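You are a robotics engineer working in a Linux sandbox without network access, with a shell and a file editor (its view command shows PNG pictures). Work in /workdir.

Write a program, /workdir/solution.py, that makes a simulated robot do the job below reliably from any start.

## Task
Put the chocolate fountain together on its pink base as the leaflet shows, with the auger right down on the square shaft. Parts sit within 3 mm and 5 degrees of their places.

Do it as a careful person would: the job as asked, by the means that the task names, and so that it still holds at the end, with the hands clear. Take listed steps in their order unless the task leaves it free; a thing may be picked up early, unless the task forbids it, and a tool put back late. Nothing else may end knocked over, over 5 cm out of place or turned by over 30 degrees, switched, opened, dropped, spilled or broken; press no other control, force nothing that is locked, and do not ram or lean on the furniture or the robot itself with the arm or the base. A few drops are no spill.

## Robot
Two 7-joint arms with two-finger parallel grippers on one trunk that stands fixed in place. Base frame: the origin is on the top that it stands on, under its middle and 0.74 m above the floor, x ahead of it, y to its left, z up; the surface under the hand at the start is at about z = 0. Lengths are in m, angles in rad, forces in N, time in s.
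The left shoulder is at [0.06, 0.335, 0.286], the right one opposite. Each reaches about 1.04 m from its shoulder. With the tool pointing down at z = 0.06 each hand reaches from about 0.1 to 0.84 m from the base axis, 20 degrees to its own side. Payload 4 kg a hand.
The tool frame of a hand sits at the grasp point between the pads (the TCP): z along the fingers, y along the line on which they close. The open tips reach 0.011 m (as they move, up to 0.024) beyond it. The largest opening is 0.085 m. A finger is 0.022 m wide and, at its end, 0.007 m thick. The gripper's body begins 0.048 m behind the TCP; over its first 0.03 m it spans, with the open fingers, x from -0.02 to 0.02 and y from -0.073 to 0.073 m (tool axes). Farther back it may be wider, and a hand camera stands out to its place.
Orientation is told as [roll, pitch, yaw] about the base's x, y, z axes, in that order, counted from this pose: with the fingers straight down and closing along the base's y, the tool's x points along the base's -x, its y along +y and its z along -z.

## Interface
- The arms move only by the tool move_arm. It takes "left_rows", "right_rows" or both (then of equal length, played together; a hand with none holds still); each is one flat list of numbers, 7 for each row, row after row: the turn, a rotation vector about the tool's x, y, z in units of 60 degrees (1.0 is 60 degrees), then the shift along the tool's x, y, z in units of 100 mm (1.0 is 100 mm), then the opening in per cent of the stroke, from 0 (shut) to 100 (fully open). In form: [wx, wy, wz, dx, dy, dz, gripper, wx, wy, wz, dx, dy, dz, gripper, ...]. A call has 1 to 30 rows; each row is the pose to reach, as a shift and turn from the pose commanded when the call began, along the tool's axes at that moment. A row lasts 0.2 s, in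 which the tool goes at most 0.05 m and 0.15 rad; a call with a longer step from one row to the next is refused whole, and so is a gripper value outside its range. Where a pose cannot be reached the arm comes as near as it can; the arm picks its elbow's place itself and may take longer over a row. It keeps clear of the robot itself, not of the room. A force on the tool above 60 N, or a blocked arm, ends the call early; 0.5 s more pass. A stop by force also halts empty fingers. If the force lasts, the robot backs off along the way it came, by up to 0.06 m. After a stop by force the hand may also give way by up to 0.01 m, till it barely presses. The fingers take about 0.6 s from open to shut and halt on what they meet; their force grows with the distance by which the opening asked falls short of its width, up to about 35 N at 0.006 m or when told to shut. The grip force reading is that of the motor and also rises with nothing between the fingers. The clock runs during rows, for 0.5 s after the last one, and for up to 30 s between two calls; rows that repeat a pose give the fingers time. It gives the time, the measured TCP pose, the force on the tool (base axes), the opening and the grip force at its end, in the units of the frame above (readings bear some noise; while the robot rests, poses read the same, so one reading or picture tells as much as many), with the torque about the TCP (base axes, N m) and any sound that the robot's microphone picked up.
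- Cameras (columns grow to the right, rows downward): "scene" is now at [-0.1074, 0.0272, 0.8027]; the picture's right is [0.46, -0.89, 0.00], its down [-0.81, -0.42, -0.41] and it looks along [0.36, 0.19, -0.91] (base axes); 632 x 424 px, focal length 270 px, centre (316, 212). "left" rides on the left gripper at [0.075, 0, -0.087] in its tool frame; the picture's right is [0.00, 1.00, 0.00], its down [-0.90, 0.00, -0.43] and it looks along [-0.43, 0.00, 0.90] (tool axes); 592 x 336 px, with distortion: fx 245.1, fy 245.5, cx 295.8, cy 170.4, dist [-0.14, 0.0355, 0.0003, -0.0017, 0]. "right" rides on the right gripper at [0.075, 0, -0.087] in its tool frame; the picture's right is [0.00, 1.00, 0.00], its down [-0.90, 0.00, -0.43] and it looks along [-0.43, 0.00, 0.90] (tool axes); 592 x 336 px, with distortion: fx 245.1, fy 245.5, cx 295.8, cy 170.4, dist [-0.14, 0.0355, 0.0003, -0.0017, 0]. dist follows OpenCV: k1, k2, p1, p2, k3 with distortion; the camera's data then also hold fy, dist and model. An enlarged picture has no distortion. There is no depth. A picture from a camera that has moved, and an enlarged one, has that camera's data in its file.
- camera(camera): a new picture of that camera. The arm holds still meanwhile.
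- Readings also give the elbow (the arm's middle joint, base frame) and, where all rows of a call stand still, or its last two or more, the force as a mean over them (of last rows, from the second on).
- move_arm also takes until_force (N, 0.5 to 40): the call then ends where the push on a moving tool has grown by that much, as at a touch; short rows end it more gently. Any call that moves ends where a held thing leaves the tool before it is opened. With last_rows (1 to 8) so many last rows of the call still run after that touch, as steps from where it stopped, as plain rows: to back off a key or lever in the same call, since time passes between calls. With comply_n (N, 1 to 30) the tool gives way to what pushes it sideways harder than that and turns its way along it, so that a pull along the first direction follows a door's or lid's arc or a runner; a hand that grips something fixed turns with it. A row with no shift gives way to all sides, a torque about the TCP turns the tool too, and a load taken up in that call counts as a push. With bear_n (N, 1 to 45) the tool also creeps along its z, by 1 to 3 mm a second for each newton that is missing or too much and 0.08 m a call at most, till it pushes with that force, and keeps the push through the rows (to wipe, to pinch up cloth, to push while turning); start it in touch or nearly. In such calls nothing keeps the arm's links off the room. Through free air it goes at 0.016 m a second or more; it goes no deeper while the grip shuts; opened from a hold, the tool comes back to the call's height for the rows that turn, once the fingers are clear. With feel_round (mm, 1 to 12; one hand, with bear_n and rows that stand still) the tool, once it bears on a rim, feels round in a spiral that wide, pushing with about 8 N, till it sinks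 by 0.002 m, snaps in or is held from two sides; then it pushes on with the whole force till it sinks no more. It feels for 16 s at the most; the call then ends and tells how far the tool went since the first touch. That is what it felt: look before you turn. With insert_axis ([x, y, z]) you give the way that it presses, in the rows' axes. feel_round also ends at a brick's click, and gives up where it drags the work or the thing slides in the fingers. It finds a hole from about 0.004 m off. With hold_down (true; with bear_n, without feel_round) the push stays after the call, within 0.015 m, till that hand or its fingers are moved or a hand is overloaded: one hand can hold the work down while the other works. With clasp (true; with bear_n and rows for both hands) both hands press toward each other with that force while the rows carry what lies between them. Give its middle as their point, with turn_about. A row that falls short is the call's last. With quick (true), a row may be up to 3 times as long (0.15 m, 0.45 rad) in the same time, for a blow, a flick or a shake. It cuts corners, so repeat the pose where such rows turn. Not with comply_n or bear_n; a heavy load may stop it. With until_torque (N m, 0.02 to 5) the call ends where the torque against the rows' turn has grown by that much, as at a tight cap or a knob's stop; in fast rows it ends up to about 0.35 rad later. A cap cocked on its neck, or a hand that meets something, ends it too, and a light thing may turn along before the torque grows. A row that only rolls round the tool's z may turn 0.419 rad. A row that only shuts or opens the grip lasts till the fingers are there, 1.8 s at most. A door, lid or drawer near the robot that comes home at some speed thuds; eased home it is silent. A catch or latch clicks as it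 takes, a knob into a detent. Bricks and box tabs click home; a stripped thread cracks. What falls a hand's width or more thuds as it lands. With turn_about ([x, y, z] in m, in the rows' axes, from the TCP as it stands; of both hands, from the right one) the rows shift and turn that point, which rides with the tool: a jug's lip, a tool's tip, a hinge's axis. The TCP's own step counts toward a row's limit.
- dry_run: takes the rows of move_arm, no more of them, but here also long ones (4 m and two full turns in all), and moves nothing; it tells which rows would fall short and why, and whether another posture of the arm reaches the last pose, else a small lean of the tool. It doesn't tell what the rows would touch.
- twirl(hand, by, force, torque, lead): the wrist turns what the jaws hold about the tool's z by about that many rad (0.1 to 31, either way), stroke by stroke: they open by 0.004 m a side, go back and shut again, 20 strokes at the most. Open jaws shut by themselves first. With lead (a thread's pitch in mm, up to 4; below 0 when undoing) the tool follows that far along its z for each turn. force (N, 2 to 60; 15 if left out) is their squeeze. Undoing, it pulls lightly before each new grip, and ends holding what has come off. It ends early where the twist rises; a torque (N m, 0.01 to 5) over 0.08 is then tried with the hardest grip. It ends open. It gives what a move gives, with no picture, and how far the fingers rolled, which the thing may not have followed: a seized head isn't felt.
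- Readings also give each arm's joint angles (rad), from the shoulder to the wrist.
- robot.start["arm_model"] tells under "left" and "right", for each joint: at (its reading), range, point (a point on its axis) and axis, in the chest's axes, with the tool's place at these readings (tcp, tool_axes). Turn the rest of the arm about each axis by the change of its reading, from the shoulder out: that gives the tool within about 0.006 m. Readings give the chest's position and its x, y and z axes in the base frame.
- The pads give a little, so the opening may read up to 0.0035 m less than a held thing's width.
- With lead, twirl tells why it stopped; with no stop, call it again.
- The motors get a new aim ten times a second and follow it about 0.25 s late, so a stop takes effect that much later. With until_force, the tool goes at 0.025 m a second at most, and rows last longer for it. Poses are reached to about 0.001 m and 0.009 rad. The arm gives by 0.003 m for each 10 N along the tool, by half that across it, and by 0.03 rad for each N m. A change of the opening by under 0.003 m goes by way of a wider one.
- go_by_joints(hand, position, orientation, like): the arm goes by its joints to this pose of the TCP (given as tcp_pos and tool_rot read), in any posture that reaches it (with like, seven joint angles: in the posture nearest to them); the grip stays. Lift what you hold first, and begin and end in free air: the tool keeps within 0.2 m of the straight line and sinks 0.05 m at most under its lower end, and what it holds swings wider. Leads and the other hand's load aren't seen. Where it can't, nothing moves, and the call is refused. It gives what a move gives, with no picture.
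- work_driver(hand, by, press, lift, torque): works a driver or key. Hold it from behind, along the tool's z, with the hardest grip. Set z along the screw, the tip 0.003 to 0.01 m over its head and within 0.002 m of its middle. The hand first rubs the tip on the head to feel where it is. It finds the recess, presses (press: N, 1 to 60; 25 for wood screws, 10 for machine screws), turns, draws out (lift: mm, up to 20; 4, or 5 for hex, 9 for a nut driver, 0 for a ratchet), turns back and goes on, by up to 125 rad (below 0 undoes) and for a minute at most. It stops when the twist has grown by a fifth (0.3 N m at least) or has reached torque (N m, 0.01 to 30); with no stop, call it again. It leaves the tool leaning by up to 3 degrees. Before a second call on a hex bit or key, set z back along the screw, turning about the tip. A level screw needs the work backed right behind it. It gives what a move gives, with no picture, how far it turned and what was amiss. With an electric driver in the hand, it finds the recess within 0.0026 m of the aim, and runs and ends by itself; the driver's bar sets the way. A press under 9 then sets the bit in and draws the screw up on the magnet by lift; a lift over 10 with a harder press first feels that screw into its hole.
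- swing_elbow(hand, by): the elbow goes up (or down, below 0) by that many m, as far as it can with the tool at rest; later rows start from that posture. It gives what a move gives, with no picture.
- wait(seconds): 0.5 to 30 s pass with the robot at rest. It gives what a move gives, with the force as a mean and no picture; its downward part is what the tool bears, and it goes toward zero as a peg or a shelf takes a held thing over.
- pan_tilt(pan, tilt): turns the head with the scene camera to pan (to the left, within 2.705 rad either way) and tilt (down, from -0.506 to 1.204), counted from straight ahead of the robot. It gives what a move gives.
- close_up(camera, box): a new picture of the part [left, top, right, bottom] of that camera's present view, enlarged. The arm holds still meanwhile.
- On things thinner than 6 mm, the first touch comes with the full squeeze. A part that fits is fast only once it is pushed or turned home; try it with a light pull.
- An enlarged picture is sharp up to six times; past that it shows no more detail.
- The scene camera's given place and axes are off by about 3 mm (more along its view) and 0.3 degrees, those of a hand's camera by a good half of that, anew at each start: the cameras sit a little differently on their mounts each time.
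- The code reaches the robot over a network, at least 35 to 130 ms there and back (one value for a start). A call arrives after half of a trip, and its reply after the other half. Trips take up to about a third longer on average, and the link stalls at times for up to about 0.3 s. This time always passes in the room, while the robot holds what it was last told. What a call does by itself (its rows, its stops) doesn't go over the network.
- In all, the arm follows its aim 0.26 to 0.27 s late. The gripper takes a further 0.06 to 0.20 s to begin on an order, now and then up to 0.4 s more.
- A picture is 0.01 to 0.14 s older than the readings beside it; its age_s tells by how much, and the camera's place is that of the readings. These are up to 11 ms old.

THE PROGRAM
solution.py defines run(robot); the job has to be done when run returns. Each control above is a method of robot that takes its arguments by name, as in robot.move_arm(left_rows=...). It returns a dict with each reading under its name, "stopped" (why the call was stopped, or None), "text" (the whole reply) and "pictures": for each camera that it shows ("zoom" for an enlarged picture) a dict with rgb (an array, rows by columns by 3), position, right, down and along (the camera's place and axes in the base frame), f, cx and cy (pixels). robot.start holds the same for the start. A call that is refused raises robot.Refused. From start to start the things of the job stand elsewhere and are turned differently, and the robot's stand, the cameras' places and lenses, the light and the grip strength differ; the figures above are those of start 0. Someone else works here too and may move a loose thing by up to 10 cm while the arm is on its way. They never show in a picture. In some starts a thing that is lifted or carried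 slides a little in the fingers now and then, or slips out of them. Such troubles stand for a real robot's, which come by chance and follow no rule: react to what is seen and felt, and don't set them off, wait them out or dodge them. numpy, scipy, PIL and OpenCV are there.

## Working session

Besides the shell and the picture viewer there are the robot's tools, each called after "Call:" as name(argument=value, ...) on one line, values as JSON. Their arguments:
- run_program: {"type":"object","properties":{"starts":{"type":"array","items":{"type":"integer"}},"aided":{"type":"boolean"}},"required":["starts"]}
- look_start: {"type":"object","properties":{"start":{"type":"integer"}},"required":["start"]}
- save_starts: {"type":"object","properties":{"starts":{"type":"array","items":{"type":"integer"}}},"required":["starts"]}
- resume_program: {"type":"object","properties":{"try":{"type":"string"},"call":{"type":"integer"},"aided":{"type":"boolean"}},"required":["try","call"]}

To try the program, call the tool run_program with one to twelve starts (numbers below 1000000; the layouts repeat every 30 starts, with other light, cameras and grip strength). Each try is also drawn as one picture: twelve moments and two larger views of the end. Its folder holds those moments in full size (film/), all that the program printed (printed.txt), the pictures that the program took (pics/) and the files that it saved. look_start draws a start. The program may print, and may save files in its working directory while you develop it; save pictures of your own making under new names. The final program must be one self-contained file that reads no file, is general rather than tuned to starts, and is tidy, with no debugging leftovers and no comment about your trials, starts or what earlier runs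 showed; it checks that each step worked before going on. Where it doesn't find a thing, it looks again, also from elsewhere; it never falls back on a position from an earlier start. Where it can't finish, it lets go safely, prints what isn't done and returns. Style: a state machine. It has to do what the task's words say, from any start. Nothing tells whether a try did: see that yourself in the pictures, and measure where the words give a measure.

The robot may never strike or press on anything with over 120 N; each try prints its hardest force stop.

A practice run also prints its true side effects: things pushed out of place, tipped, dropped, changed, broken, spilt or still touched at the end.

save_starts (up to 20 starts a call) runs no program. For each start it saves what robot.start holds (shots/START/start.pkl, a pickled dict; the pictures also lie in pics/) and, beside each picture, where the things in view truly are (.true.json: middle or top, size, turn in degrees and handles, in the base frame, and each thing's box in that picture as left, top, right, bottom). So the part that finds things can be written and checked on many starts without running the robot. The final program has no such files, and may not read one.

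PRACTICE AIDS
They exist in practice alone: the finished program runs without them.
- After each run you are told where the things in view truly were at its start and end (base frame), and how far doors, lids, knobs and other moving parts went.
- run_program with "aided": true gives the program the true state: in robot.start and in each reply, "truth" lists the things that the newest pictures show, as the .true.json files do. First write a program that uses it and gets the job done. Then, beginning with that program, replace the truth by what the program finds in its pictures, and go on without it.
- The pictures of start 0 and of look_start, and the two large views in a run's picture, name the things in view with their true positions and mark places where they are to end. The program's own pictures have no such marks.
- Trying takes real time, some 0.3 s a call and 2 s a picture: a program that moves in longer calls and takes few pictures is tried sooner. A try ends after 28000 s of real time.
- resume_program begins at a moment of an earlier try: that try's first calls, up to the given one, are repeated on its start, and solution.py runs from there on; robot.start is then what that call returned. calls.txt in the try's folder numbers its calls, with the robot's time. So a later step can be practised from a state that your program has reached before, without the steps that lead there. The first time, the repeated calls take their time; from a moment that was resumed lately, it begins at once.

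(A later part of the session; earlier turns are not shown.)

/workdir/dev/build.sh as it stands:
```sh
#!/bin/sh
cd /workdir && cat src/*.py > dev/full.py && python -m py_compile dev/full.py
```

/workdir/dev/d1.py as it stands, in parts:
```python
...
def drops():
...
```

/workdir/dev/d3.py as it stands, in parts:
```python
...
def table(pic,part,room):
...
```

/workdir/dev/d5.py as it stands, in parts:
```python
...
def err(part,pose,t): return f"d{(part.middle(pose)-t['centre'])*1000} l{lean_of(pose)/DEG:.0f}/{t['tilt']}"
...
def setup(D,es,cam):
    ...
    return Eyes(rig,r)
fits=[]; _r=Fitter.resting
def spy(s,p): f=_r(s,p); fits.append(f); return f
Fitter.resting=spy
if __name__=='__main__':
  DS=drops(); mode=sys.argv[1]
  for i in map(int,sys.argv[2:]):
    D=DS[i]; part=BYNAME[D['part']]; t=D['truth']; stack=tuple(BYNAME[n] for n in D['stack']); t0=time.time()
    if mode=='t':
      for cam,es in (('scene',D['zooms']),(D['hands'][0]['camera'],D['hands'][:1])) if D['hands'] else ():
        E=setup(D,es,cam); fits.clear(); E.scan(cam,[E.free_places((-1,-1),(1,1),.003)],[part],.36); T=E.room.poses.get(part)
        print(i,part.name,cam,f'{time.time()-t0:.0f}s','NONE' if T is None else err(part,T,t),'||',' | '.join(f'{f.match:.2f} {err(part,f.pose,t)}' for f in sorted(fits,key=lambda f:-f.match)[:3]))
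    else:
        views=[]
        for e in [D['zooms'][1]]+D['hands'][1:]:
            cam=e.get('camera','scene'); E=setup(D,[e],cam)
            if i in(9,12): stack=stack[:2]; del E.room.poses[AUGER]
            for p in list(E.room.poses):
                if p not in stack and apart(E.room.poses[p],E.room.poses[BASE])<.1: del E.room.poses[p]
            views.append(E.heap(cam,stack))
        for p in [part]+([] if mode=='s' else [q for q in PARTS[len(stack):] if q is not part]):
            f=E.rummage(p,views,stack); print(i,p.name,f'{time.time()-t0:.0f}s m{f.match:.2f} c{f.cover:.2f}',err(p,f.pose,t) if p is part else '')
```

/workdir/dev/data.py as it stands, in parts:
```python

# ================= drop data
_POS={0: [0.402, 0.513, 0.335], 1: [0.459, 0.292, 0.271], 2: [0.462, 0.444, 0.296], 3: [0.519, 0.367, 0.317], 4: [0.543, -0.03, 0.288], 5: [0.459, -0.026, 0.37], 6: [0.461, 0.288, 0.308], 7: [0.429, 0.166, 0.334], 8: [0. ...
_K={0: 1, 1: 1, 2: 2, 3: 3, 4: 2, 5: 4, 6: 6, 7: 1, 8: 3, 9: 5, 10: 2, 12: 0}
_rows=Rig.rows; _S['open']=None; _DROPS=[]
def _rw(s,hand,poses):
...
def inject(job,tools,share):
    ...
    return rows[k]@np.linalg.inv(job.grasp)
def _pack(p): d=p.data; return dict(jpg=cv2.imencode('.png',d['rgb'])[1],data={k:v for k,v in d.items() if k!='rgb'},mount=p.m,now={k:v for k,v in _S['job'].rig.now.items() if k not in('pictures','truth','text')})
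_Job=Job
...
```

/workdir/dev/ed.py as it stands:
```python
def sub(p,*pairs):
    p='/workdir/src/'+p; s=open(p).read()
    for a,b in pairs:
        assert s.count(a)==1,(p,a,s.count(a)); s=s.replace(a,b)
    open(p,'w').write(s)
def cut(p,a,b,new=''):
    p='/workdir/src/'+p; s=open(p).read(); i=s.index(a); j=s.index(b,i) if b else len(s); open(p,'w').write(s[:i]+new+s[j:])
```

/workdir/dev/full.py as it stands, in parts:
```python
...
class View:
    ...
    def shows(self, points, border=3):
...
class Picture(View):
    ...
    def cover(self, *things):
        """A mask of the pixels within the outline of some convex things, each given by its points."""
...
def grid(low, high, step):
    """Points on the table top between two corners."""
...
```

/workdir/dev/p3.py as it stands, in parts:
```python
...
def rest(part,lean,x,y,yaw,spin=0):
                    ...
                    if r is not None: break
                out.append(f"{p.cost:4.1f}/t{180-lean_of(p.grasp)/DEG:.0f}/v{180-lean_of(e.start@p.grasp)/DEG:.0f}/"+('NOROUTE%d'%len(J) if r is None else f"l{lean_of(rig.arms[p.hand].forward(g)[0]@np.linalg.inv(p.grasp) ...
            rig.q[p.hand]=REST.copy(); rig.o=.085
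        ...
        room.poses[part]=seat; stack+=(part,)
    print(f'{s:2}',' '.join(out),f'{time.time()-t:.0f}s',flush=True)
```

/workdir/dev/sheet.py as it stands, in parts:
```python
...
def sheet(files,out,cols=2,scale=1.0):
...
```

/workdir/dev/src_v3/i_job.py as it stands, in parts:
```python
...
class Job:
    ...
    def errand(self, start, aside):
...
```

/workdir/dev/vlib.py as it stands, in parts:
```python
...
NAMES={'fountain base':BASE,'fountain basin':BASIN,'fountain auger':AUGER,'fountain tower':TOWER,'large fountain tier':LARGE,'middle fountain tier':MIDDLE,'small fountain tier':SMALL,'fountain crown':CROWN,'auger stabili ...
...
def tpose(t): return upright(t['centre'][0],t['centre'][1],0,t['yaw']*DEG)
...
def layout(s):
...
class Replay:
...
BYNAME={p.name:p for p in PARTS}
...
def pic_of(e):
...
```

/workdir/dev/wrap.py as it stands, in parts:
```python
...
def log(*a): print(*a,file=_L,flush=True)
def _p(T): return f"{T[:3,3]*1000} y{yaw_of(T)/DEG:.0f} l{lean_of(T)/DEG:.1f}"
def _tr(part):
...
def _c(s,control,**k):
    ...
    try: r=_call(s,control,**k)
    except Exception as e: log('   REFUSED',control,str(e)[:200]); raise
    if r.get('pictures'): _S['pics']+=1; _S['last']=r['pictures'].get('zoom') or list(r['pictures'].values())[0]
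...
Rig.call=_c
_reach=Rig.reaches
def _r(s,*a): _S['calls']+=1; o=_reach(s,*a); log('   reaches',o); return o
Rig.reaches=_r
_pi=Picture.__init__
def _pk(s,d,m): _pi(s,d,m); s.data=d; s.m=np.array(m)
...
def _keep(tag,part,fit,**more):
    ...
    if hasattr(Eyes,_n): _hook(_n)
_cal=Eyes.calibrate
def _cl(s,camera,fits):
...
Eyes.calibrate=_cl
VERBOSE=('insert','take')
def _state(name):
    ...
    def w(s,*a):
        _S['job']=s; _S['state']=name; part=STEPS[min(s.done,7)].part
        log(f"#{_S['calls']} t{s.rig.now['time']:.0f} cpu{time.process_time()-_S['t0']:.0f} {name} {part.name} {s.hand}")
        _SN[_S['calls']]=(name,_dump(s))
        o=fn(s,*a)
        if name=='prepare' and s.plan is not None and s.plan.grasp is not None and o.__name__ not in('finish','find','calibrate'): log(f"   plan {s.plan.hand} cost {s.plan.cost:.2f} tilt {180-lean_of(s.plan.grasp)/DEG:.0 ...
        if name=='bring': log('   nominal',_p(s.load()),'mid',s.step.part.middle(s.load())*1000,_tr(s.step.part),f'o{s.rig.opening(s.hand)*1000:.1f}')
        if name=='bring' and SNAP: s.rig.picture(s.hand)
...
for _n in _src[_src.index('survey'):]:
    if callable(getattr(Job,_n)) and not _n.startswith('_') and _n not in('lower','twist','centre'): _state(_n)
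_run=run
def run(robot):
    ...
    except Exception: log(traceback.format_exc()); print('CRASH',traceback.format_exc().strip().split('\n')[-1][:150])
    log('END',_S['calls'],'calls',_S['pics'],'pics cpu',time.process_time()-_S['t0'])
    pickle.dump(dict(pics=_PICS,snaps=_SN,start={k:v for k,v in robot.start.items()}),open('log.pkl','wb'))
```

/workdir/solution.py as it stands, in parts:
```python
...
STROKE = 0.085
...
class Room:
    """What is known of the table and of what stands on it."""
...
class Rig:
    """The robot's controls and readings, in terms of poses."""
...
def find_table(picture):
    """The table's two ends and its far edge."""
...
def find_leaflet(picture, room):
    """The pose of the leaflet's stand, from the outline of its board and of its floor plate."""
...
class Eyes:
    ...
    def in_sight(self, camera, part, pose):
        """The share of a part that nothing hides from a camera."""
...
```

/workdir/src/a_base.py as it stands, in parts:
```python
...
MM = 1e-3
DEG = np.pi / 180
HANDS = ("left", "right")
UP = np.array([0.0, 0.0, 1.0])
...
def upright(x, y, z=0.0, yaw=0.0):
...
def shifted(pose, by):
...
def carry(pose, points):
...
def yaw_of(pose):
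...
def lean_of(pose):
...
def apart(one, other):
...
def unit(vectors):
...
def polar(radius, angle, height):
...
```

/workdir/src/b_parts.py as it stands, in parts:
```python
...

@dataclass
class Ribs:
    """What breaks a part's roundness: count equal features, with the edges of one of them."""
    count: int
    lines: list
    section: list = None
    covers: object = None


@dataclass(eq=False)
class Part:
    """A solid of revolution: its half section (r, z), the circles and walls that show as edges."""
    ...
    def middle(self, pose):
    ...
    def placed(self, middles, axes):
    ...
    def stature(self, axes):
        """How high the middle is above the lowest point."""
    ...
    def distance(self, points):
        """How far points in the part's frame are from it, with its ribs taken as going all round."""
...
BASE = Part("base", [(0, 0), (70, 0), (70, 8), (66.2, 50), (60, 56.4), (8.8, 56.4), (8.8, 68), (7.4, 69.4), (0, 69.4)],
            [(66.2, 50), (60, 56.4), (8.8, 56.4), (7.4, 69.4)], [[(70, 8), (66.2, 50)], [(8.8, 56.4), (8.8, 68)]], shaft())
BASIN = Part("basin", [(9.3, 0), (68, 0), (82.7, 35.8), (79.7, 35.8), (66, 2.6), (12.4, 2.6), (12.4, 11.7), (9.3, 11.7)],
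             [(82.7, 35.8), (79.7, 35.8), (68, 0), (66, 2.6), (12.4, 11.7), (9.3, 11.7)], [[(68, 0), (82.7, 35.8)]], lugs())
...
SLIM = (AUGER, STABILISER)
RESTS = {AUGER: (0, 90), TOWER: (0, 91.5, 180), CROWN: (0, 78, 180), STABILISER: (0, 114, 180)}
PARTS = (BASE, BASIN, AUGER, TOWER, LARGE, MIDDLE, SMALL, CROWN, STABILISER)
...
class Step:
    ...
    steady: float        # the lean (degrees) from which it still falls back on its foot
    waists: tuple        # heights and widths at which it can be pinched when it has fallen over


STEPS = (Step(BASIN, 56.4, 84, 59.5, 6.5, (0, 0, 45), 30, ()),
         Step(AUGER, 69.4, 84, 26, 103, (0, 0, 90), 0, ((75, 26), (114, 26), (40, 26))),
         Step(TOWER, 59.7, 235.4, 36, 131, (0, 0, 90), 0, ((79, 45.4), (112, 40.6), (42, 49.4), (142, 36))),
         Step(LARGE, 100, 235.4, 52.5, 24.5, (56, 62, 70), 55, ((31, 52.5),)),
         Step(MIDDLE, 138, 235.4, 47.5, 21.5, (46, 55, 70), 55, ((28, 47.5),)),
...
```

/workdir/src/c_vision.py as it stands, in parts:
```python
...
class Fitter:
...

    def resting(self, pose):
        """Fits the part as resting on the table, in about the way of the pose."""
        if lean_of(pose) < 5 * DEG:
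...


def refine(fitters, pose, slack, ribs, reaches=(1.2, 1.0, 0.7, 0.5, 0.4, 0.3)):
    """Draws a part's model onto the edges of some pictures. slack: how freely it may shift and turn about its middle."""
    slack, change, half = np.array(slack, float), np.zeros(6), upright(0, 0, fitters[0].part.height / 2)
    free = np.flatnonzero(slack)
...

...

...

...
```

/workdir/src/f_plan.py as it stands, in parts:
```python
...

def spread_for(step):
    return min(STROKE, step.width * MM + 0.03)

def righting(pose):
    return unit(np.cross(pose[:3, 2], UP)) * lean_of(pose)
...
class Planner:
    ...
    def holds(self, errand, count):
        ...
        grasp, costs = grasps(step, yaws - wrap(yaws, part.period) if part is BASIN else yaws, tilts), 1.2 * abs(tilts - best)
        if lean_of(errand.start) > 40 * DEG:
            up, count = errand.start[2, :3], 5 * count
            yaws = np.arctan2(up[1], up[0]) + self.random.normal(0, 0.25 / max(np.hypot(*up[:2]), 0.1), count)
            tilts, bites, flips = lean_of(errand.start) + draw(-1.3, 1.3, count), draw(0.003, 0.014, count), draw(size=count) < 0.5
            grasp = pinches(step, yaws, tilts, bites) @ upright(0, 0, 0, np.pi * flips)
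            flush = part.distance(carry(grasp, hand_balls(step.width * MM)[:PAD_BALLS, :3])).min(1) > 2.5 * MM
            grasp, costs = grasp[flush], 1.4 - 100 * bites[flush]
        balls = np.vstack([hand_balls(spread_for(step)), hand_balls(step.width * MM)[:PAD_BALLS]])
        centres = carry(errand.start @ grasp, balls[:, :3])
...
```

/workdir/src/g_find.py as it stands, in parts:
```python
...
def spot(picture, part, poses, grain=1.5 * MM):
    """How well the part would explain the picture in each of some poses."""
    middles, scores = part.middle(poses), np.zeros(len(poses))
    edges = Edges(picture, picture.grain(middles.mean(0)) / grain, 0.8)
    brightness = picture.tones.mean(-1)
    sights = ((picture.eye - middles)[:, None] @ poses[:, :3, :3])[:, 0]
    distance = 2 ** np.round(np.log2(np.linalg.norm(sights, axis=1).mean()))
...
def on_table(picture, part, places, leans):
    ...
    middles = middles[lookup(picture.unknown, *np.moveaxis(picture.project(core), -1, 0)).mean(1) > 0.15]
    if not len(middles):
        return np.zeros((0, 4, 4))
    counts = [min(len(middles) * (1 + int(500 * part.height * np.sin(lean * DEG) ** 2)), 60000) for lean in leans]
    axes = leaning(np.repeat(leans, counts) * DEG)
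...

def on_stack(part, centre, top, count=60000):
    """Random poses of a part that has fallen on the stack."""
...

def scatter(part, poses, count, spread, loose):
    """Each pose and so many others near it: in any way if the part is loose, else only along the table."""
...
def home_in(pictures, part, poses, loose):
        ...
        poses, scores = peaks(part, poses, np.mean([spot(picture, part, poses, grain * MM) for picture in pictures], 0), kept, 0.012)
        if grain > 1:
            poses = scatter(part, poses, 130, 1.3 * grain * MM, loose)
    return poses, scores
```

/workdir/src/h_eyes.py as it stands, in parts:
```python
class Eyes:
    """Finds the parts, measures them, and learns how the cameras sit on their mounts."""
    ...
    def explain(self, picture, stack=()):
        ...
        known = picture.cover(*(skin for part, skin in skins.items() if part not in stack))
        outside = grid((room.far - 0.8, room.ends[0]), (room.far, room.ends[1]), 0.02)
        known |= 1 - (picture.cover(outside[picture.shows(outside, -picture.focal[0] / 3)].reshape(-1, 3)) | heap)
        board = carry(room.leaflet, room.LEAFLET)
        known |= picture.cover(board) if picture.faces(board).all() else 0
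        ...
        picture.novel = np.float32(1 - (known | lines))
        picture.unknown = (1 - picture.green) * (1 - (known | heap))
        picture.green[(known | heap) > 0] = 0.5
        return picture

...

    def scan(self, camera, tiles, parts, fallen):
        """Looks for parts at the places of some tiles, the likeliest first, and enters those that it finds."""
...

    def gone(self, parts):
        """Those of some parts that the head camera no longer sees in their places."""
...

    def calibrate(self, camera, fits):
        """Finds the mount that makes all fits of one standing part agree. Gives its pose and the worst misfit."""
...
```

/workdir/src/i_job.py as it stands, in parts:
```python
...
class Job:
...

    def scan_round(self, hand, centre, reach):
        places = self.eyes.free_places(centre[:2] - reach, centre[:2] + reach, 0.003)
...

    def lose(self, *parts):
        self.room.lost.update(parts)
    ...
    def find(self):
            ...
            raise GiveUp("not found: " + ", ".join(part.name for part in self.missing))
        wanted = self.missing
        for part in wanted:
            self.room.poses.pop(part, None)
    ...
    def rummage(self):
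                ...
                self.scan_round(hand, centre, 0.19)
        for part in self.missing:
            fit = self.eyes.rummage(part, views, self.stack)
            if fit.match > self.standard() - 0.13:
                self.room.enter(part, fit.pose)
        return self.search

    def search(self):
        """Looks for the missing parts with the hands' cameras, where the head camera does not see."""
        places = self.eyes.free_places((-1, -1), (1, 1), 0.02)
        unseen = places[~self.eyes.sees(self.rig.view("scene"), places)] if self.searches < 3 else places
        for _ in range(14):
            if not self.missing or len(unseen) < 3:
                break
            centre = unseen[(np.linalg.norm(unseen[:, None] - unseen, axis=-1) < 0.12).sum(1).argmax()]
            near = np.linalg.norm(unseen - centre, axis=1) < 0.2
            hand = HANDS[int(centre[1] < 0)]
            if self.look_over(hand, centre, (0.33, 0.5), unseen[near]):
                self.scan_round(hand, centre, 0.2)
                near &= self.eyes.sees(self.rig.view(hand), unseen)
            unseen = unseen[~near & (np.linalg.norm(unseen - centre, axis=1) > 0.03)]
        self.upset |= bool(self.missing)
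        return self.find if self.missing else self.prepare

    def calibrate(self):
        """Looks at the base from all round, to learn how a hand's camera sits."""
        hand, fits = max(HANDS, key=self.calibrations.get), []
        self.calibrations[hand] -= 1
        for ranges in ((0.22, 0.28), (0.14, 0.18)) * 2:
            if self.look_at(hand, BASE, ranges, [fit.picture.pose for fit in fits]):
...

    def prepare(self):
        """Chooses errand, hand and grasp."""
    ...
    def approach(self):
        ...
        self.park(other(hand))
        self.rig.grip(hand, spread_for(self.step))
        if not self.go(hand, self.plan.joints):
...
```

```bash
cd /workdir/dev && python - <<'E'
from ed import *
cut('c_vision.py','\n    def resting(','\n\ndef refine(')
cut('g_find.py','def on_stack(','def scatter(','''def strewn(part, centre, reach, heights, count=60000):
    """Random poses of a part that has fallen within reach of a centre, its lowest point between two heights."""
    leans = np.where(RANDOM.random(count) < 0.3, RANDOM.choice(RESTS.get(part, FLAT), count) * DEG, np.arccos(RANDOM.uniform(-1, 1, count)))
    axes = leaning(leans)
    around = polar(reach * RANDOM.random(count) ** 0.7, RANDOM.uniform(0, 2 * np.pi, count), RANDOM.uniform(*heights, count) + part.stature(axes))
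    return part.placed(centre * (1, 1, 0) + around, axes)


''')
sub('b_parts.py',("RESTS = {","FLAT = (0, 180)\nRESTS = {"))
cut('h_eyes.py','    def scan(','    def gone(','''    def tiles(self):
        cuts = np.linspace(*self.room.ends, 4)
        return [self.free_places((-1, low), (1, high), 0.003) for low, high in zip(cuts, cuts[1:])]

    def scan(self, camera, tiles, parts, least, fallen):
        """Enters the parts that it finds standing on the places of some tiles. Gives leads to those that may have fallen."""
        guesses, views = [], []
        for places in filter(len, tiles):
            picture = self.rig.zoom(camera, np.vstack([places, places + AUGER.height * UP]))
            views.append((picture, places))
            for part in parts:
                poses = on_table(self.explain(picture), part, places, (0,))
                guesses += [(score, part, pose) for pose, score in zip(*peaks(part, poses, spot(picture, part, poses), 3, 0.025))]
        for score, part, pose in sorted(guesses, key=lambda guess: -guess[0]):
            core = carry(pose, UP * np.linspace(0.2, 0.8, 4)[:, None] * part.height)
            if (score < 0.3 or part in self.room.poses or self.room.from_parts(core, self.room.poses).min() < part.radius - 0.01
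                    or self.blocker()(core, self.rig.view(camera).eye).all()):
                continue
            fit = self.standing(camera, part, pose, 0.015 if part is STABILISER else 0.006)
            if fit and fit.match > least:
                self.room.enter(part, fit.pose)
        leads = []
        for part in [part for part in parts if fallen and part not in self.room.poses]:
            for picture, places in views:
                poses, scores = home_in([self.explain(picture)], part, on_table(picture, part, places, RESTS.get(part, FLAT)), False)
                leads += [Lead(score, part, part.middle(pose), 0.04, (0, 0.005)) for pose, score in zip(poses[:1], scores) if score > 0.33]
        return leads

    def rummage(self, lead, views):
        """The best fit of a part where a lead points, in views from several sides."""
        part, pool = lead.part, []
        for picture, _ in views:
            poses = strewn(part, lead.centre, lead.reach, lead.heights)
            poses = scatter(part, peaks(part, poses, spot(picture, part, poses, 3.5 * MM), 100, 0.015)[0], 60, 0.004, True)
            depths = RANDOM.normal(0, 0.003 + 0.1 * np.ptp(lead.heights), (len(poses), 1))
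            pool.append(shifted(poses, unit(picture.eye - part.middle(poses)) * depths))
        poses = home_in([picture for picture, _ in views], part, np.concatenate(pool), True)[0]
        fitters = [Fitter(picture, part, poses[0], hidden) for picture, hidden in views]
        return max((tumbled(fitters, pose, 0.02, 0.3) for pose in poses), key=lambda fit: fit.match * fit.cover ** 0.3)

''')
sub('h_eyes.py',("class Eyes:",'''@dataclass
class Lead:
    """A hint that a part lies within reach of a centre, its lowest point between two heights."""
    score: float
    part: Part
    centre: np.ndarray
    reach: float
    heights: tuple


class Eyes:'''),("picture.green[(known | heap) > 0] = 0.5\n        return picture","picture.green[(known | heap) > 0] = 0.5\n        return picture"),
("""            views.append((picture, places))
            for part in parts:
                poses = on_table(self.explain(picture), part""","""            views.append((self.explain(picture), places))
            for part in parts:
                poses = on_table(picture, part"""))
sub('g_find.py',("""    middles, scores = part.middle(poses), np.zeros(len(poses))
""","""    middles, scores = part.middle(poses), np.zeros(len(poses))
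    if not len(poses):
        return scores
"""),("""    if not len(middles):
        return np.zeros((0, 4, 4))
""","""    if not len(middles):
        return np.zeros((0, 4, 4))
"""),("""        if grain > 1:
""","""        if grain > 1 and len(poses):
"""))
cut('i_job.py','    def scan_round(','    def lose(','''    def scan(self, camera, tiles):
        return self.eyes.scan(camera, tiles, self.missing, 0.55 if self.upset and self.searches < 3 else 0.0, self.upset)

    def pursue(self, leads):
        """Looks from three sides at the places to which the best leads point, and enters the parts that it finds."""
        for lead in sorted(leads, key=lambda lead: -lead.score)[:3 * len(self.missing)]:
            part, hand, views = lead.part, HANDS[int(lead.centre[1] < 0)], []
            ring = lead.centre + polar(lead.reach + 0.6 * part.size, np.arange(12) * np.pi / 6, np.resize((-0.6, 0.6), 12) * part.size)
            for _ in range(3):
                if part in self.missing and self.look_over(hand, lead.centre, np.add((0.16, 0.24), lead.reach), ring,
                                                           [picture.eye for picture, _ in views]):
                    views.append((self.eyes.explain(self.rig.zoom(hand, ring), self.stack), self.eyes.blocker()))
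            fit = len(views) > 1 and self.eyes.rummage(lead, views)
            if fit and fit.match > (0.42 if self.searches < 2 else 0.3):
                stands = lean_of(fit.pose) < 4 * DEG and fit.pose[2, 3] < 0.005
                self.room.enter(part, upright(*fit.pose[:2, 3], 0, yaw_of(fit.pose)) if stands else fit.pose)

''')
cut('i_job.py','''        wanted = self.missing
''','    def calibrate(','''        for part in self.missing:
            self.room.poses.pop(part, None)
        leads = self.scan("scene", self.eyes.tiles())
        if self.upset and BASE in self.room.poses:
            heights = (SEATS[BASIN] * MM, 0.22 if TOWER in self.stack else 0.1)
            leads += [Lead(0.45, part, self.room.poses[BASE][:3, 3] + UP * np.mean(heights), 0.1, heights) for part in self.missing]
        self.pursue(leads)
        return self.search if self.missing else self.prepare

    def search(self):
        """Looks for the missing parts with the hands' cameras, where the head camera does not see."""
        places = self.eyes.free_places((-1, -1), (1, 1), 0.02)
        unseen = places[~self.eyes.sees(self.rig.view("scene"), places)] if self.searches < 3 else places
        for _ in range(14):
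            if not self.missing or len(unseen) < 3:
                break
            centre = unseen[(np.linalg.norm(unseen[:, None] - unseen, axis=-1) < 0.12).sum(1).argmax()]
            near = np.linalg.norm(unseen - centre, axis=1) < 0.2
            hand = HANDS[int(centre[1] < 0)]
            if self.look_over(hand, centre, (0.33, 0.5), unseen[near]):
                near &= self.eyes.sees(self.rig.view(hand), unseen)
                leads = self.scan(hand, [self.eyes.free_places(centre[:2] - 0.2, centre[:2] + 0.2, 0.003)])
                self.pursue([lead for lead in leads if lead.score > 0.42])
            unseen = unseen[~near & (np.linalg.norm(unseen - centre, axis=1) > 0.03)]
        self.upset |= bool(self.missing)
        return self.find if self.missing else self.prepare

''')
E
sh build.sh; cat > d6.py <<'E'
from d5 import *
E
python - <<'E'
s=open('/workdir/dev/d5.py').read()
i=s.index('fits=[]; _r=')
s=s[:i]+'''if __name__=='__main__':
  DS=drops(); mode=sys.argv[1]
  for i in map(int,sys.argv[2:]):
    D=DS[i]; part=BYNAME[D['part']]; t=D['truth']; stack=tuple(BYNAME[n] for n in D['stack']); t0=time.time()
    if mode=='t':
      for cam,es in (('scene',D['zooms']),(D['hands'][0]['camera'],D['hands'][:1])) if D['hands'] else ():
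        E=setup(D,es,cam); leads=E.scan(cam,[E.free_places((-1,-1),(1,1),.003)],[part],.55,True); T=E.room.poses.get(part)
        print(i,part.name,t['tilt'],cam,f'{time.time()-t0:.0f}s','' if T is None else err(part,T,t),' | '.join(f"{l.score:.2f} {(l.centre-t['centre'])*1000}" for l in leads))
    else:
        views=[]
        for e in D['hands']:
            cam=e['camera']; E=setup(D,[e],cam)
            if i in(9,12): stack=stack[:2]; del E.room.poses[AUGER]
            for p in list(E.room.poses):
                if p not in stack and apart(E.room.poses[p],E.room.poses[BASE])<.1: del E.room.poses[p]
            views.append((E.explain(pic_of(e),stack),E.blocker()))
        h=(.056,.22 if TOWER in stack else .1)
        for p in [part]+([] if mode=='s' else [q for q in PARTS[len(stack):] if q is not part]):
            f=E.rummage(Lead(0,p,E.room.poses[BASE][:3,3],.1,h),views); print(i,p.name,f'{time.time()-t0:.0f}s m{f.match:.2f} c{f.cover:.2f}',err(p,f.pose,t) if p is part else '',flush=True)
'''
open('/workdir/dev/d5.py','w').write(s)
E
rm d6.py; (python d5.py s 3 6 7 9 12 15 16 > /tmp/s.txt 2>&1;  python d5.py a 15 >> /tmp/s.txt 2>&1 ) & python d5.py t 0 1 4 5 8 10 11 13 14 17 18 19 20 21 3 9 15; wait; cat /tmp/s.txt; grep -l "Replay" *.py
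```

```text
0 basin 0 scene 3s d[-1. -1. -0.] l0/0 
0 basin 0 left 8s  0.94 [ 0. -2. -0.]
1 auger 90 scene 8s  0.65 [ 4. -2.  0.]
1 auger 90 left 21s  0.70 [-4.  0.  0.]
4 auger 90 scene 5s  0.64 [-1. -2.  0.]
4 auger 90 left 11s  0.88 [ 1. -1.  0.]
5 tower 90 scene 5s  0.52 [ 2. -0. -2.]
5 tower 90 left 9s  0.54 [-0.  1. -2.]
8 auger 90 scene 5s  0.51 [19. 34.  0.]
8 auger 90 left 9s  0.72 [-1. -1.  0.]
10 crown 0 scene 1s d[ 1. -0.  0.] l0/0 
10 crown 0 left 3s  1.03 [-1.  0. -0.]
11 stabiliser 114 scene 4s  1.52 [0. 0. 2.]
11 stabiliser 114 right 10s  1.40 [ 1. -1.  2.]
13 crown 180 scene 3s  0.44 [-180.  107.   11.]
13 crown 180 left 7s  0.78 [1. 1. 0.]
14 stabiliser 0 scene 1s d[ 1.  2. -1.] l0/0 
14 stabiliser 0 left 6s  1.12 [-2.  0. -2.]
17 tower 0 scene 6s  0.52 [-1. -0. -1.]
17 tower 0 left 8s d[ 1.  1. -0.] l0/0 
18 crown 0 scene 1s d[ 1.  0. -0.] l0/0 
18 crown 0 left 4s  1.09 [ 1.  2. -0.]
19 stabiliser 0 scene 2s d[ 1.  1. -1.] l0/0 
19 stabiliser 0 right 6s  1.25 [ 1. -3. -2.]
20 crown 180 scene 2s  0.89 [3. 4. 0.]
20 crown 180 left 5s  0.94 [3. 0. 0.]
21 stabiliser 0 scene 1s d[ 2.  2. -1.] l0/0 
21 stabiliser 0 left 2s d[ 0.  1. -1.] l0/0 
3 crown 0 scene 2s  0.59 [ 314. -193.  -45.]
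3 crown 0 right 6s  0.55 [-216. -515.  -45.]
9 tower 83 scene 4s  0.34 [ 345. -217.  -81.]
9 tower 83 right 7s  
15 large tier 111 scene 2s  
15 large tier 111 left 3s  0.34 [-128. -444.  -94.]
3 crown 14s m0.60 c1.00 d[-1. -0.  1.] l3/0
6 crown 13s m0.43 c0.98 d[ 0. -1. -0.] l168/167
7 stabiliser 16s m0.27 c1.00 d[ 3. -6.  3.] l112/114
9 tower 15s m0.50 c1.00 d[ 0. -0.  1.] l84/83
12 tower 14s m0.54 c1.00 d[ 0.  1. -0.] l84/83
15 large tier 16s m0.29 c0.69 d[ 14.   6. -41.] l109/111
16 middle tier 17s m0.28 c0.91 d[ 1. -0.  1.] l44/35
15 large tier 15s m0.47 c0.94 d[ 1. -1.  2.] l112/111
15 middle tier 29s m0.27 c0.87 
15 small tier 42s m0.27 c1.00 
15 crown 57s m0.31 c0.98 
15 stabiliser 78s m0.23 c0.34 
t10.py
t11.py
t9.py
vlib.py
```

```bash
cd /workdir/dev && cat t11.py | head -40; cat > p5.py <<'E'
from p3 import *
if __name__=='__main__':
  mode=sys.argv[1]; rng=np.random.default_rng(0)
  for s in map(int,sys.argv[2:]):
    rig,room,pl=setup(s); room.lost=set(); stack=(BASE,); B=room.poses[BASE]; out=[]; t=time.time()
    for step in STEPS:
        part=step.part; seat=shifted(B,UP*step.seat*MM)
        lean={'l':{AUGER:90,TOWER:92.5,CROWN:78,STABILISER:115},'f':{SMALL:180,CROWN:180,TOWER:180,STABILISER:180},'u':{LARGE:0,MIDDLE:0,BASIN:0},'b':{TOWER:83,CROWN:78,STABILISER:115,AUGER:75}}[mode].get(part)
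        if lean is None or part not in room.poses: room.poses[part]=seat; stack+=(part,); continue
        old=room.poses[part]
        for _ in range(300):
            m=old[:2,3]+(B[:2,3]-old[:2,3])*rng.random()+rng.normal(0,.06,2); P=rest(part,lean,*m,rng.uniform(0,7))
            if mode=='b': P=shifted(rest(part,lean,*(B[:2,3]+rng.normal(0,.04 if part.size<.05 else .015,2)),rng.uniform(0,7)),UP*(.06 if part.size<.05 else rng.uniform(.06,.08)))
            if room.distance(carry(P,part.skin),(part,)).min()>(.003 if mode!='b' else 0): break
        room.poses[part]=P
        e=Errand(step,P,seat,stack,True)
        es=[replace(e,step=replace(step,fingertip=h,width=w)) for h,w in step.waists] if lean>40 else [replace(e,step=replace(step,tilts=(0,0,step.tilts[2])))]
        ps=[pl.fetch(h,e,600) for h in HANDS for e in es]; p=min(ps,key=lambda p:p.cost); e=p.errand
        if np.isfinite(p.cost):
            q,_=rig.arms[p.hand].solve(p.joints,shifted(e.start@p.grasp,p.lift),15); rig.q[p.hand]=q; rig.o=e.step.width*MM
            J=pl.landing(p.hand,e,p.grasp); r=None
            for k,g in enumerate(J):
                r=pl.route(p.hand,g,(part,),p.grasp)
                if r is not None: break
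            out.append(f"{part.name[:3]}{e.step.fingertip:.0f} {p.cost:.1f}/t{180-lean_of(p.grasp)/DEG:.0f}/v{180-lean_of(e.start@p.grasp)/DEG:.0f}/"+('NOROUTE%d'%len(J) if r is None else f"l{lean_of(rig.arms[p.hand].forward(g)[0]@np.linalg.inv(p.grasp))/DEG:.0f}/r{k}.{len(r)}"))
            rig.q[p.hand]=REST.copy(); rig.o=.085
        else: out.append(f'{part.name[:3]} NOPLAN r{np.linalg.norm(part.middle(P)[:2]-B[:2,3])*1000:.0f}')
        room.poses[part]=seat; stack+=(part,)
    print(f'{s:2}',' | '.join(out),f'{time.time()-t:.0f}s',flush=True)
E
(python p5.py l 0 1 2 3 4 5 > /tmp/l.txt 2>&1; python p5.py u 0 1 8 >> /tmp/l.txt 2>&1) & python p5.py f 0 1 2 3; python p5.py b 0 1 2 3; wait; cat /tmp/l.txt
```

```text
from vlib import *
ims=[]
for s in (4,66):
    L=pickle.load(open(f'runs/013_start{s}/log.pkl','rb')); rig=Rig(Replay(L)); room=Room(); pic=rig.picture('scene')
    room.ends,room.far=find_table(pic); room.leaflet=find_leaflet(pic,room); E=Eyes(rig,room)
    T=tpose(L['truth']['auger stabiliser'])
    cuts = np.linspace(*room.ends, 4)
    for low,high in zip(cuts,cuts[1:]):
        if low<T[1,3]<high:
            P=E.free_places((0,low),(1,high),.003); z=rig.zoom('scene',np.vstack([P,P+.166*UP])); S=spot(z,STABILISER,P,E.blocker())
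            print([(round(a,2),((b-T[:3,3])*1000).round()[:2]) for a,b in peaks(P,S,6,0)])
    for r in (.005,.012):
        f=E.fitter('scene',STABILISER,T,r).standing(T,r); print(f.match,(f.pose-T)[:2,3]*1000); ims.append(draw(f.picture,STABILISER,f.pose,size=300,gamma=1.5))
sheet(ims,'pics/a.png',4)
 0 tow112 4.6/t107/v73/l25/r2.4 | sma2 5.5/t136/v44/l72/r0.2 | cro5 6.3/t161/v19/l92/r1.4 | sta NOPLAN r102 60s
 1 tow79 5.1/t116/v64/l45/r0.2 | sma2 6.0/t136/v44/l68/r1.4 | cro5 9.3/t141/v39/l84/r0.4 | sta NOPLAN r145 51s
 2 tow79 4.8/t117/v63/l45/r0.4 | sma2 5.9/t139/v41/l79/r0.4 | sta NOPLAN r181 42s
 3 tow79 5.6/t116/v64/l50/r0.5 | sma2 6.4/t127/v53/l76/r0.3 | cro5 6.2/t141/v39/l75/r0.4 | sta NOPLAN r109 53s
 0 aug75 1.3/t54/v22/l0/r0.3 | tow112 3.3/t64/v22/l0/r0.3 | cro26 0.3/t52/v27/l0/r0.3 | sta NOPLAN r101 63s
 1 aug114 0.5/t40/v36/l0/r0.3 | tow142 1.5/t61/v23/l0/r0.3 | cro26 1.1/t76/v16/l25/r0.4 | sta NOPLAN r46 58s
 2 aug114 0.3/t34/v43/l0/r0.3 | tow142 0.6/t57/v27/l0/r0.3 | sta NOPLAN r45 44s
 3 tow112 1.2/t21/v62/l0/r0.4 | cro NOPLAN r106 | sta NOPLAN r91 29s
 0 aug114 1.3/t51/v39/l0/r0.3 | tow NOPLAN r103 | cro26 0.8/t18/v60/l0/r0.3 | sta NOPLAN r126 55s
 1 aug75 1.2/t70/v20/l0/r0.4 | tow42 0.5/t57/v36/l0/r0.4 | cro26 0.7/t55/v25/l5/r0.3 | sta23 1.7/t74/v41/l26/r0.3 74s
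 2 aug75 1.2/t64/v26/l0/r0.2 | tow42 9.2/t80/v30/l0/r0.5 | sta23 1.8/t73/v42/l7/r0.4 38s
 3 tow NOPLAN r118 | cro26 2.1/t74/v13/l26/r0.3 | sta23 2.1/t100/v17/l29/r0.3 34s
 4 aug75 1.4/t73/v17/l0/r0.4 | tow142 0.8/t70/v23/l0/r0.4 | cro26 1.3/t69/v26/l23/r0.4 | sta23 2.9/t64/v51/l13/r0.3 89s
 5 aug114 0.7/t78/v12/l0/r0.3 | tow79 0.2/t60/v32/l0/r0.3 | cro26 0.3/t32/v47/l0/r0.3 | sta23 1.7/t70/v45/l17/r0.3 71s
 0 bas6 3.2/t23/v23/l0/r0.5 | lar24 1.2/t0/v0/l0/r0.2 | mid22 0.6/t0/v0/l0/r0.2 28s
 1 bas6 2.6/t5/v5/l0/r0.4 | lar24 1.5/t0/v0/l0/r0.5 | mid22 0.9/t0/v0/l0/r0.2 29s
 8 bas6 3.3/t28/v28/l0/r0.2 | lar NOPLAN r177 | mid22 1.4/t12/v12/l0/r0.4 16s
```

```bash
cd /workdir/dev && python - <<'E'
from ed import *
sub('b_parts.py',("""when it has fallen over
""","""when it has fallen over
    slack: float = 30    # by how much the fingers open wider on their way to it

    @property
    def spread(self):
        return min(STROKE, (self.width + self.slack) * MM)
"""))
cut('f_plan.py','def spread_for(','def righting(')
for f in ('f_plan.py','i_job.py'):
    p='/workdir/src/'+f; s=open(p).read(); s=s.replace('spread_for(step)','step.spread').replace('spread_for(self.step)','self.step.spread'); open(p,'w').write(s)
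cut('i_job.py','''        if lean_of(errand.start) > 40 * DEG:
''','    def prepare(','''        if lean_of(errand.start) > 40 * DEG:
            ways = [replace(step, fingertip=height, width=width) for height, width in step.waists]
        else:
            ways = [replace(step, tilts=(0, 0, step.tilts[2]))]
        asides = [[replace(errand, aside=True, step=replace(way, slack=slack)) for way in ways] for slack in (24, 9)]
        return [[errand]] * (not strays and lean_of(errand.start) < 5 * DEG) + asides

''')
s=open('wrap.py').read()
i=s.index('_reach=Rig.reaches'); j=s.index('_pi=Picture')
s=s[:i]+s[j:]
s=s.replace("""    except Exception as e: log('   REFUSED',control,str(e)[:200]); raise""","""    except Dropped: log(f"   #{_S['calls']} !! REAL DROP",_S['job'].part.name,_S['state'],_p(_S['job'].load())); _S['real']=_S.get('real',0)+1; raise
    except Exception as e: log('   REFUSED',control,str(e)[:200]); raise""")
s=s.replace("_cal=Eyes.calibrate","""_rum=Eyes.rummage
def _rm(s,lead,views):
    f=_rum(s,lead,views); ks=[]
    for pic,_ in views: _keep('rummage',lead.part,replace(f,picture=pic),lead=(lead.centre,lead.reach,lead.heights),camera=HANDS[int(lead.centre[1]<0)]); ks.append(len(_PICS)-1)
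    log(f"   {ks} rummage {lead.part.name} lead {lead.score:.2f} {lead.centre*1000} m{f.match:.2f} c{f.cover:.2f} mid {lead.part.middle(f.pose)*1000} l{lean_of(f.pose)/DEG:.0f}",_tr(lead.part)); return f
Eyes.rummage=_rm
_scn=Eyes.scan
def _sc(s,camera,tiles,parts,*a):
    o=_scn(s,camera,tiles,parts,*a); log('   scan',camera,'left:',[p.name for p in parts if p not in s.room.poses],[f'{l.part.name} {l.score:.2f} {l.centre*1000}' for l in o]); return o
Eyes.scan=_sc
_cal=Eyes.calibrate""")
s=s.replace("""if name=='prepare' and s.plan is not None and s.plan.grasp is not None and o.__name__ not in('finish','find','calibrate'): log(f"   plan {s.plan.hand} cost""","""if name=='prepare' and o.__name__ in('gauge','approach'): log(f"   plan {s.part.name} {'ASIDE' if s.plan.errand.aside else ''} at{s.step.fingertip:.0f} slack{s.step.slack} {s.plan.hand} cost""")
s=s.replace("if name=='bring': log(","if name in('bring','remove'): log(").replace("not in('lower','twist','centre')","not in('errands',)")
s=s.replace("VERBOSE=('insert','take')","VERBOSE=('insert','take','set_down')")
s=s.replace("""    log('END',""","""    j=_S['job']; print('done',j.done,'real',_S.get('real',0),'inj',_S.get('inj',0))
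    log('END',""")
s=s.replace("""        log(f"#{_S['calls']} t{s.rig""","""        if name=='abandon': log('   GIVEUP',repr(a[0]),traceback.format_exc()[-600:])
        log(f"#{_S['calls']} t{s.rig""")
open('wrap.py','w').write(s)
d=open('data.py').read()
open('inj.py','w').write(d[:d.index('_K=')].replace('drop data','drop injection')+d[d.index('_rows=Rig.rows'):d.index('def _pack(')]+'''
_bring=Job.bring
def bring(s):
    st=min(_POS,key=lambda k:np.linalg.norm(np.subtract(_POS[k],s.rig.robot.start['left_tcp_pos'])))
    todo=_S.setdefault('todo',list(_INJ.get(st,())))
    if not todo or todo[0][0]!=s.done: return _bring(s)
    _,share=todo.pop(0); _S['inj']=_S.get('inj',0)+1
    F=s.planner.delivery(s.hand,s.plan.errand,s.grasp); inject(s,F@s.grasp,share); raise Dropped
Job.bring=bring
''')
E
cat > mki.sh <<'E'
#!/bin/sh
# usage: mki.sh "{layout: [(step index, share of flight), ...]}"
cd /workdir && sh dev/mk.sh && cat dev/inj.py >> solution.py && echo "_INJ=$1" >> solution.py && python -m py_compile solution.py
E
sh build.sh
sed -i 's/es=\[replace(e,step=replace(step,fingertip=h,width=w))/es=[replace(e,step=replace(step,fingertip=h,width=w,slack=9))/; s/tilts=(0,0,step.tilts\[2\])))\]/tilts=(0,0,step.tilts[2]),slack=9))]/' p5.py
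cat > t20.py <<'E'
from vlib import *
for f in sorted(glob.glob('/workdir/runs/013_start*/log.pkl')):
    L=pickle.load(open(f,'rb')); rig=Rig(Replay(L)); room=Room(); pic=rig.picture('scene'); t=time.time()
    room.ends,room.far=find_table(pic); room.leaflet=find_leaflet(pic,room); E=Eyes(rig,room)
    E.scan('scene',E.tiles(),PARTS,0,False); out=[]
    for n,p in NAMES.items():
        T=L['truth'].get(n)
        if p not in room.poses: out.append(f"{p.name}:MISS"+('' if T is None else f"(vis{E.in_sight('scene',p,tpose(T)):.1f})"))
        elif T is not None and apart(room.poses[p],tpose(T))>.008: out.append(f'{p.name}:OFF{apart(room.poses[p],tpose(T))*1000:.0f}')
    print(f.split('/')[-2],rig.robot.n,f'{time.time()-t:.0f}s',*out,flush=True)
E
python p5.py l 0 3 > /tmp/l.txt 2>&1 & python t20.py; wait; cat /tmp/l.txt
```

```text
013_start0 11 22s crown:MISS(vis0.0)
013_start11 15 19s stabiliser:MISS(vis0.0)
013_start32 18 23s auger:MISS(vis0.0)
013_start35 15 16s tower:MISS(vis0.1)
013_start39 12 14s
013_start4 16 15s tower:MISS(vis1.0)
013_start63 12 12s auger:MISS(vis0.2)
013_start66 11 12s basin:OFF8 tower:OFF9 crown:MISS
013_start70 12 14s
013_start8 19 18s auger:MISS(vis0.0) tower:MISS(vis0.0)
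 0 aug114 1.1/t59/v31/l0/r0.3 | tow NOPLAN r103 | cro26 0.4/t25/v54/l0/r0.2 | sta NOPLAN r126 58s
 3 tow79 0.8/t66/v30/l0/r0.3 | cro26 2.5/t56/v28/l4/r0.3 | sta23 1.8/t78/v37/l8/r0.4 44s
```

```bash
cd /workdir/dev && cat > t21.py <<'E'
from vlib import *
ims=[]
for s,n in ((4,'fountain tower'),(66,'fountain crown')):
    L=pickle.load(open(f'/workdir/runs/013_start{s}/log.pkl','rb')); rig=Rig(Replay(L)); room=Room(); pic=rig.picture('scene'); part=NAMES[n]
    room.ends,room.far=find_table(pic); room.leaflet=find_leaflet(pic,room); E=Eyes(rig,room); print(room.ends,room.far)
    if n not in L['truth']: print('not in view',layout(s%30).get(n)); continue
    T=tpose(L['truth'][n]); print(T[:3,3])
    for P in E.tiles():
        if np.linalg.norm(P-T[:3,3],axis=1).min()<.01:
            z=E.explain(rig.zoom('scene',np.vstack([P,P+.166*UP]))); poses=on_table(z,part,P,(0,)); S=spot(z,part,poses)
            print(np.linalg.norm(poses[:,:3,3]-T[:3,3],axis=1).min(),[(round(a,2),((b-T)[:2,3]*1000).round()) for b,a in zip(*peaks(part,poses,S,4,.025))],spot(z,part,shifted(T,grid((-.009,-.009),(.009,.009),.003))).max())
            im=z.rgb[:,:,::-1]*(.4+.6*z.novel[...,None]); im[...,2]+=80*z.unknown; ims.append(np.clip(im,0,255).astype(np.uint8))
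    f=E.fitter('scene',part,T,.006).standing(T,.006); print(f.match,f.cover)
sheet(ims,'/workdir/pics/a.png',2)
E
python t21.py
```

```text
(np.float64(-0.59), np.float64(0.59)) 0.73
[0.255 0.505 0.   ]
0.00046269216771528584 [(np.float64(0.39), array([-30., -45.])), (np.float64(0.36), array([ -33., -277.])), (np.float64(0.35), array([-19., -22.])), (np.float64(0.31), array([14., 31.]))] 0.25484322548811117
0.47445928849784597 0.984930032292788
(np.float64(-0.49), np.float64(0.7)) 0.74
not in view None
```

View /workdir/pics/a.png

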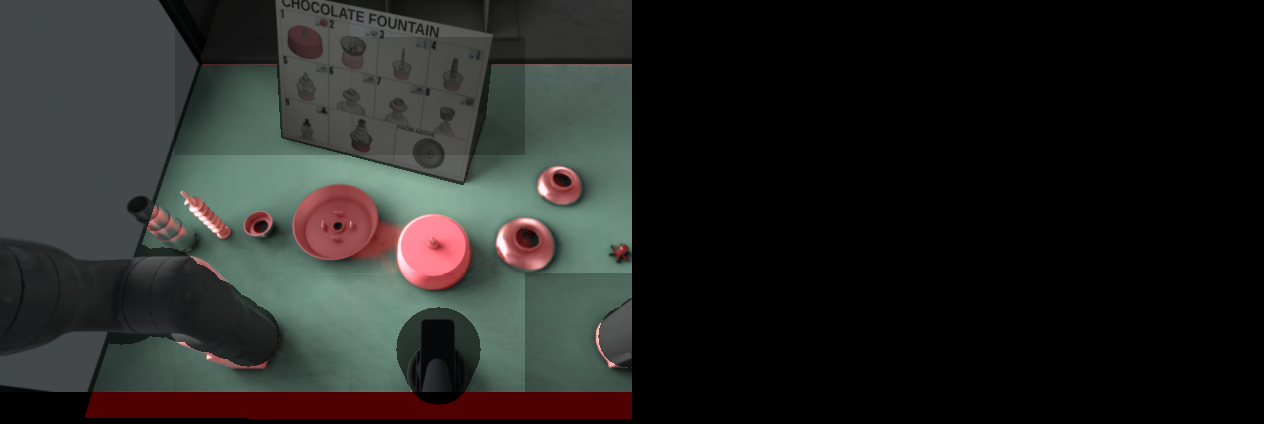

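```bash
cd /workdir/dev && python - <<'E'
from ed import *
sub('h_eyes.py',("""        cuts = np.linspace(*self.room.ends, 4)
        return [self.free_places((-1, low), (1, high), 0.003) for low, high in zip(cuts, cuts[1:])]
""","""        cuts = np.linspace(*self.room.ends, 4)
        return [self.free_places((near, low), (far, high), 0.003) for near, far in ((-1, 0.27), (0.27, 1)) for low, high in zip(cuts, cuts[1:])]
"""),("""            views.append((self.explain(picture), places))
            for part in parts:
                poses = on_table(picture, part, places, (0,))
""","""            views.append((picture, places))
            for part in parts:
                poses = on_table(picture, part, places, (0,))
                poses = poses[~self.blocker()(part.middle(poses), picture.eye)]
"""),("""        outside = grid((room.far - 0.8, room.ends[0]), (room.far, room.ends[1]), 0.02)
        known |= 1 - (picture.cover(outside[picture.shows(outside, -picture.focal[0] / 3)].reshape(-1, 3)) | heap)
""","""        table = grid((room.far - 0.79, room.ends[0] + 0.01), (room.far - 0.01, room.ends[1] - 0.01), 0.01)
"""),("(1 - picture.green) * (1 - (known | heap))","(1 - picture.green) * (1 - (known | heap)) * picture.cover(table[picture.shows(table, -50)])"),
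("""        for part in [part for part in parts if fallen and part not in self.room.poses]:
            for picture, places in views:
                poses, scores = home_in([self.explain(picture)], part,""","""        for picture, places in views if fallen else ():
            self.explain(picture)
            for part in [part for part in parts if part not in self.room.poses]:
                poses, scores = home_in([picture], part,"""))
sub('h_eyes.py',("self.explain(picture)\n","self.explain(picture, stack)\n"),("def scan(self, camera, tiles, parts, least, fallen):","def scan(self, camera, tiles, parts, least, fallen):"),("self.explain(picture, stack)\n","self.explain(picture)\n"))
E
sh build.sh; python t20.py
```

```text
013_start0 15 31s crown:MISS(vis0.0)
013_start11 25 35s stabiliser:MISS(vis0.0)
013_start32 24 37s auger:MISS(vis0.0)
013_start35 17 29s tower:MISS(vis0.1)
013_start39 15 28s
013_start4 16 29s
013_start63 21 31s auger:MISS(vis0.2)
013_start66 15 22s tower:OFF9 crown:MISS
013_start70 15 23s
013_start8 22 34s auger:MISS(vis0.0) tower:MISS(vis0.0)
```

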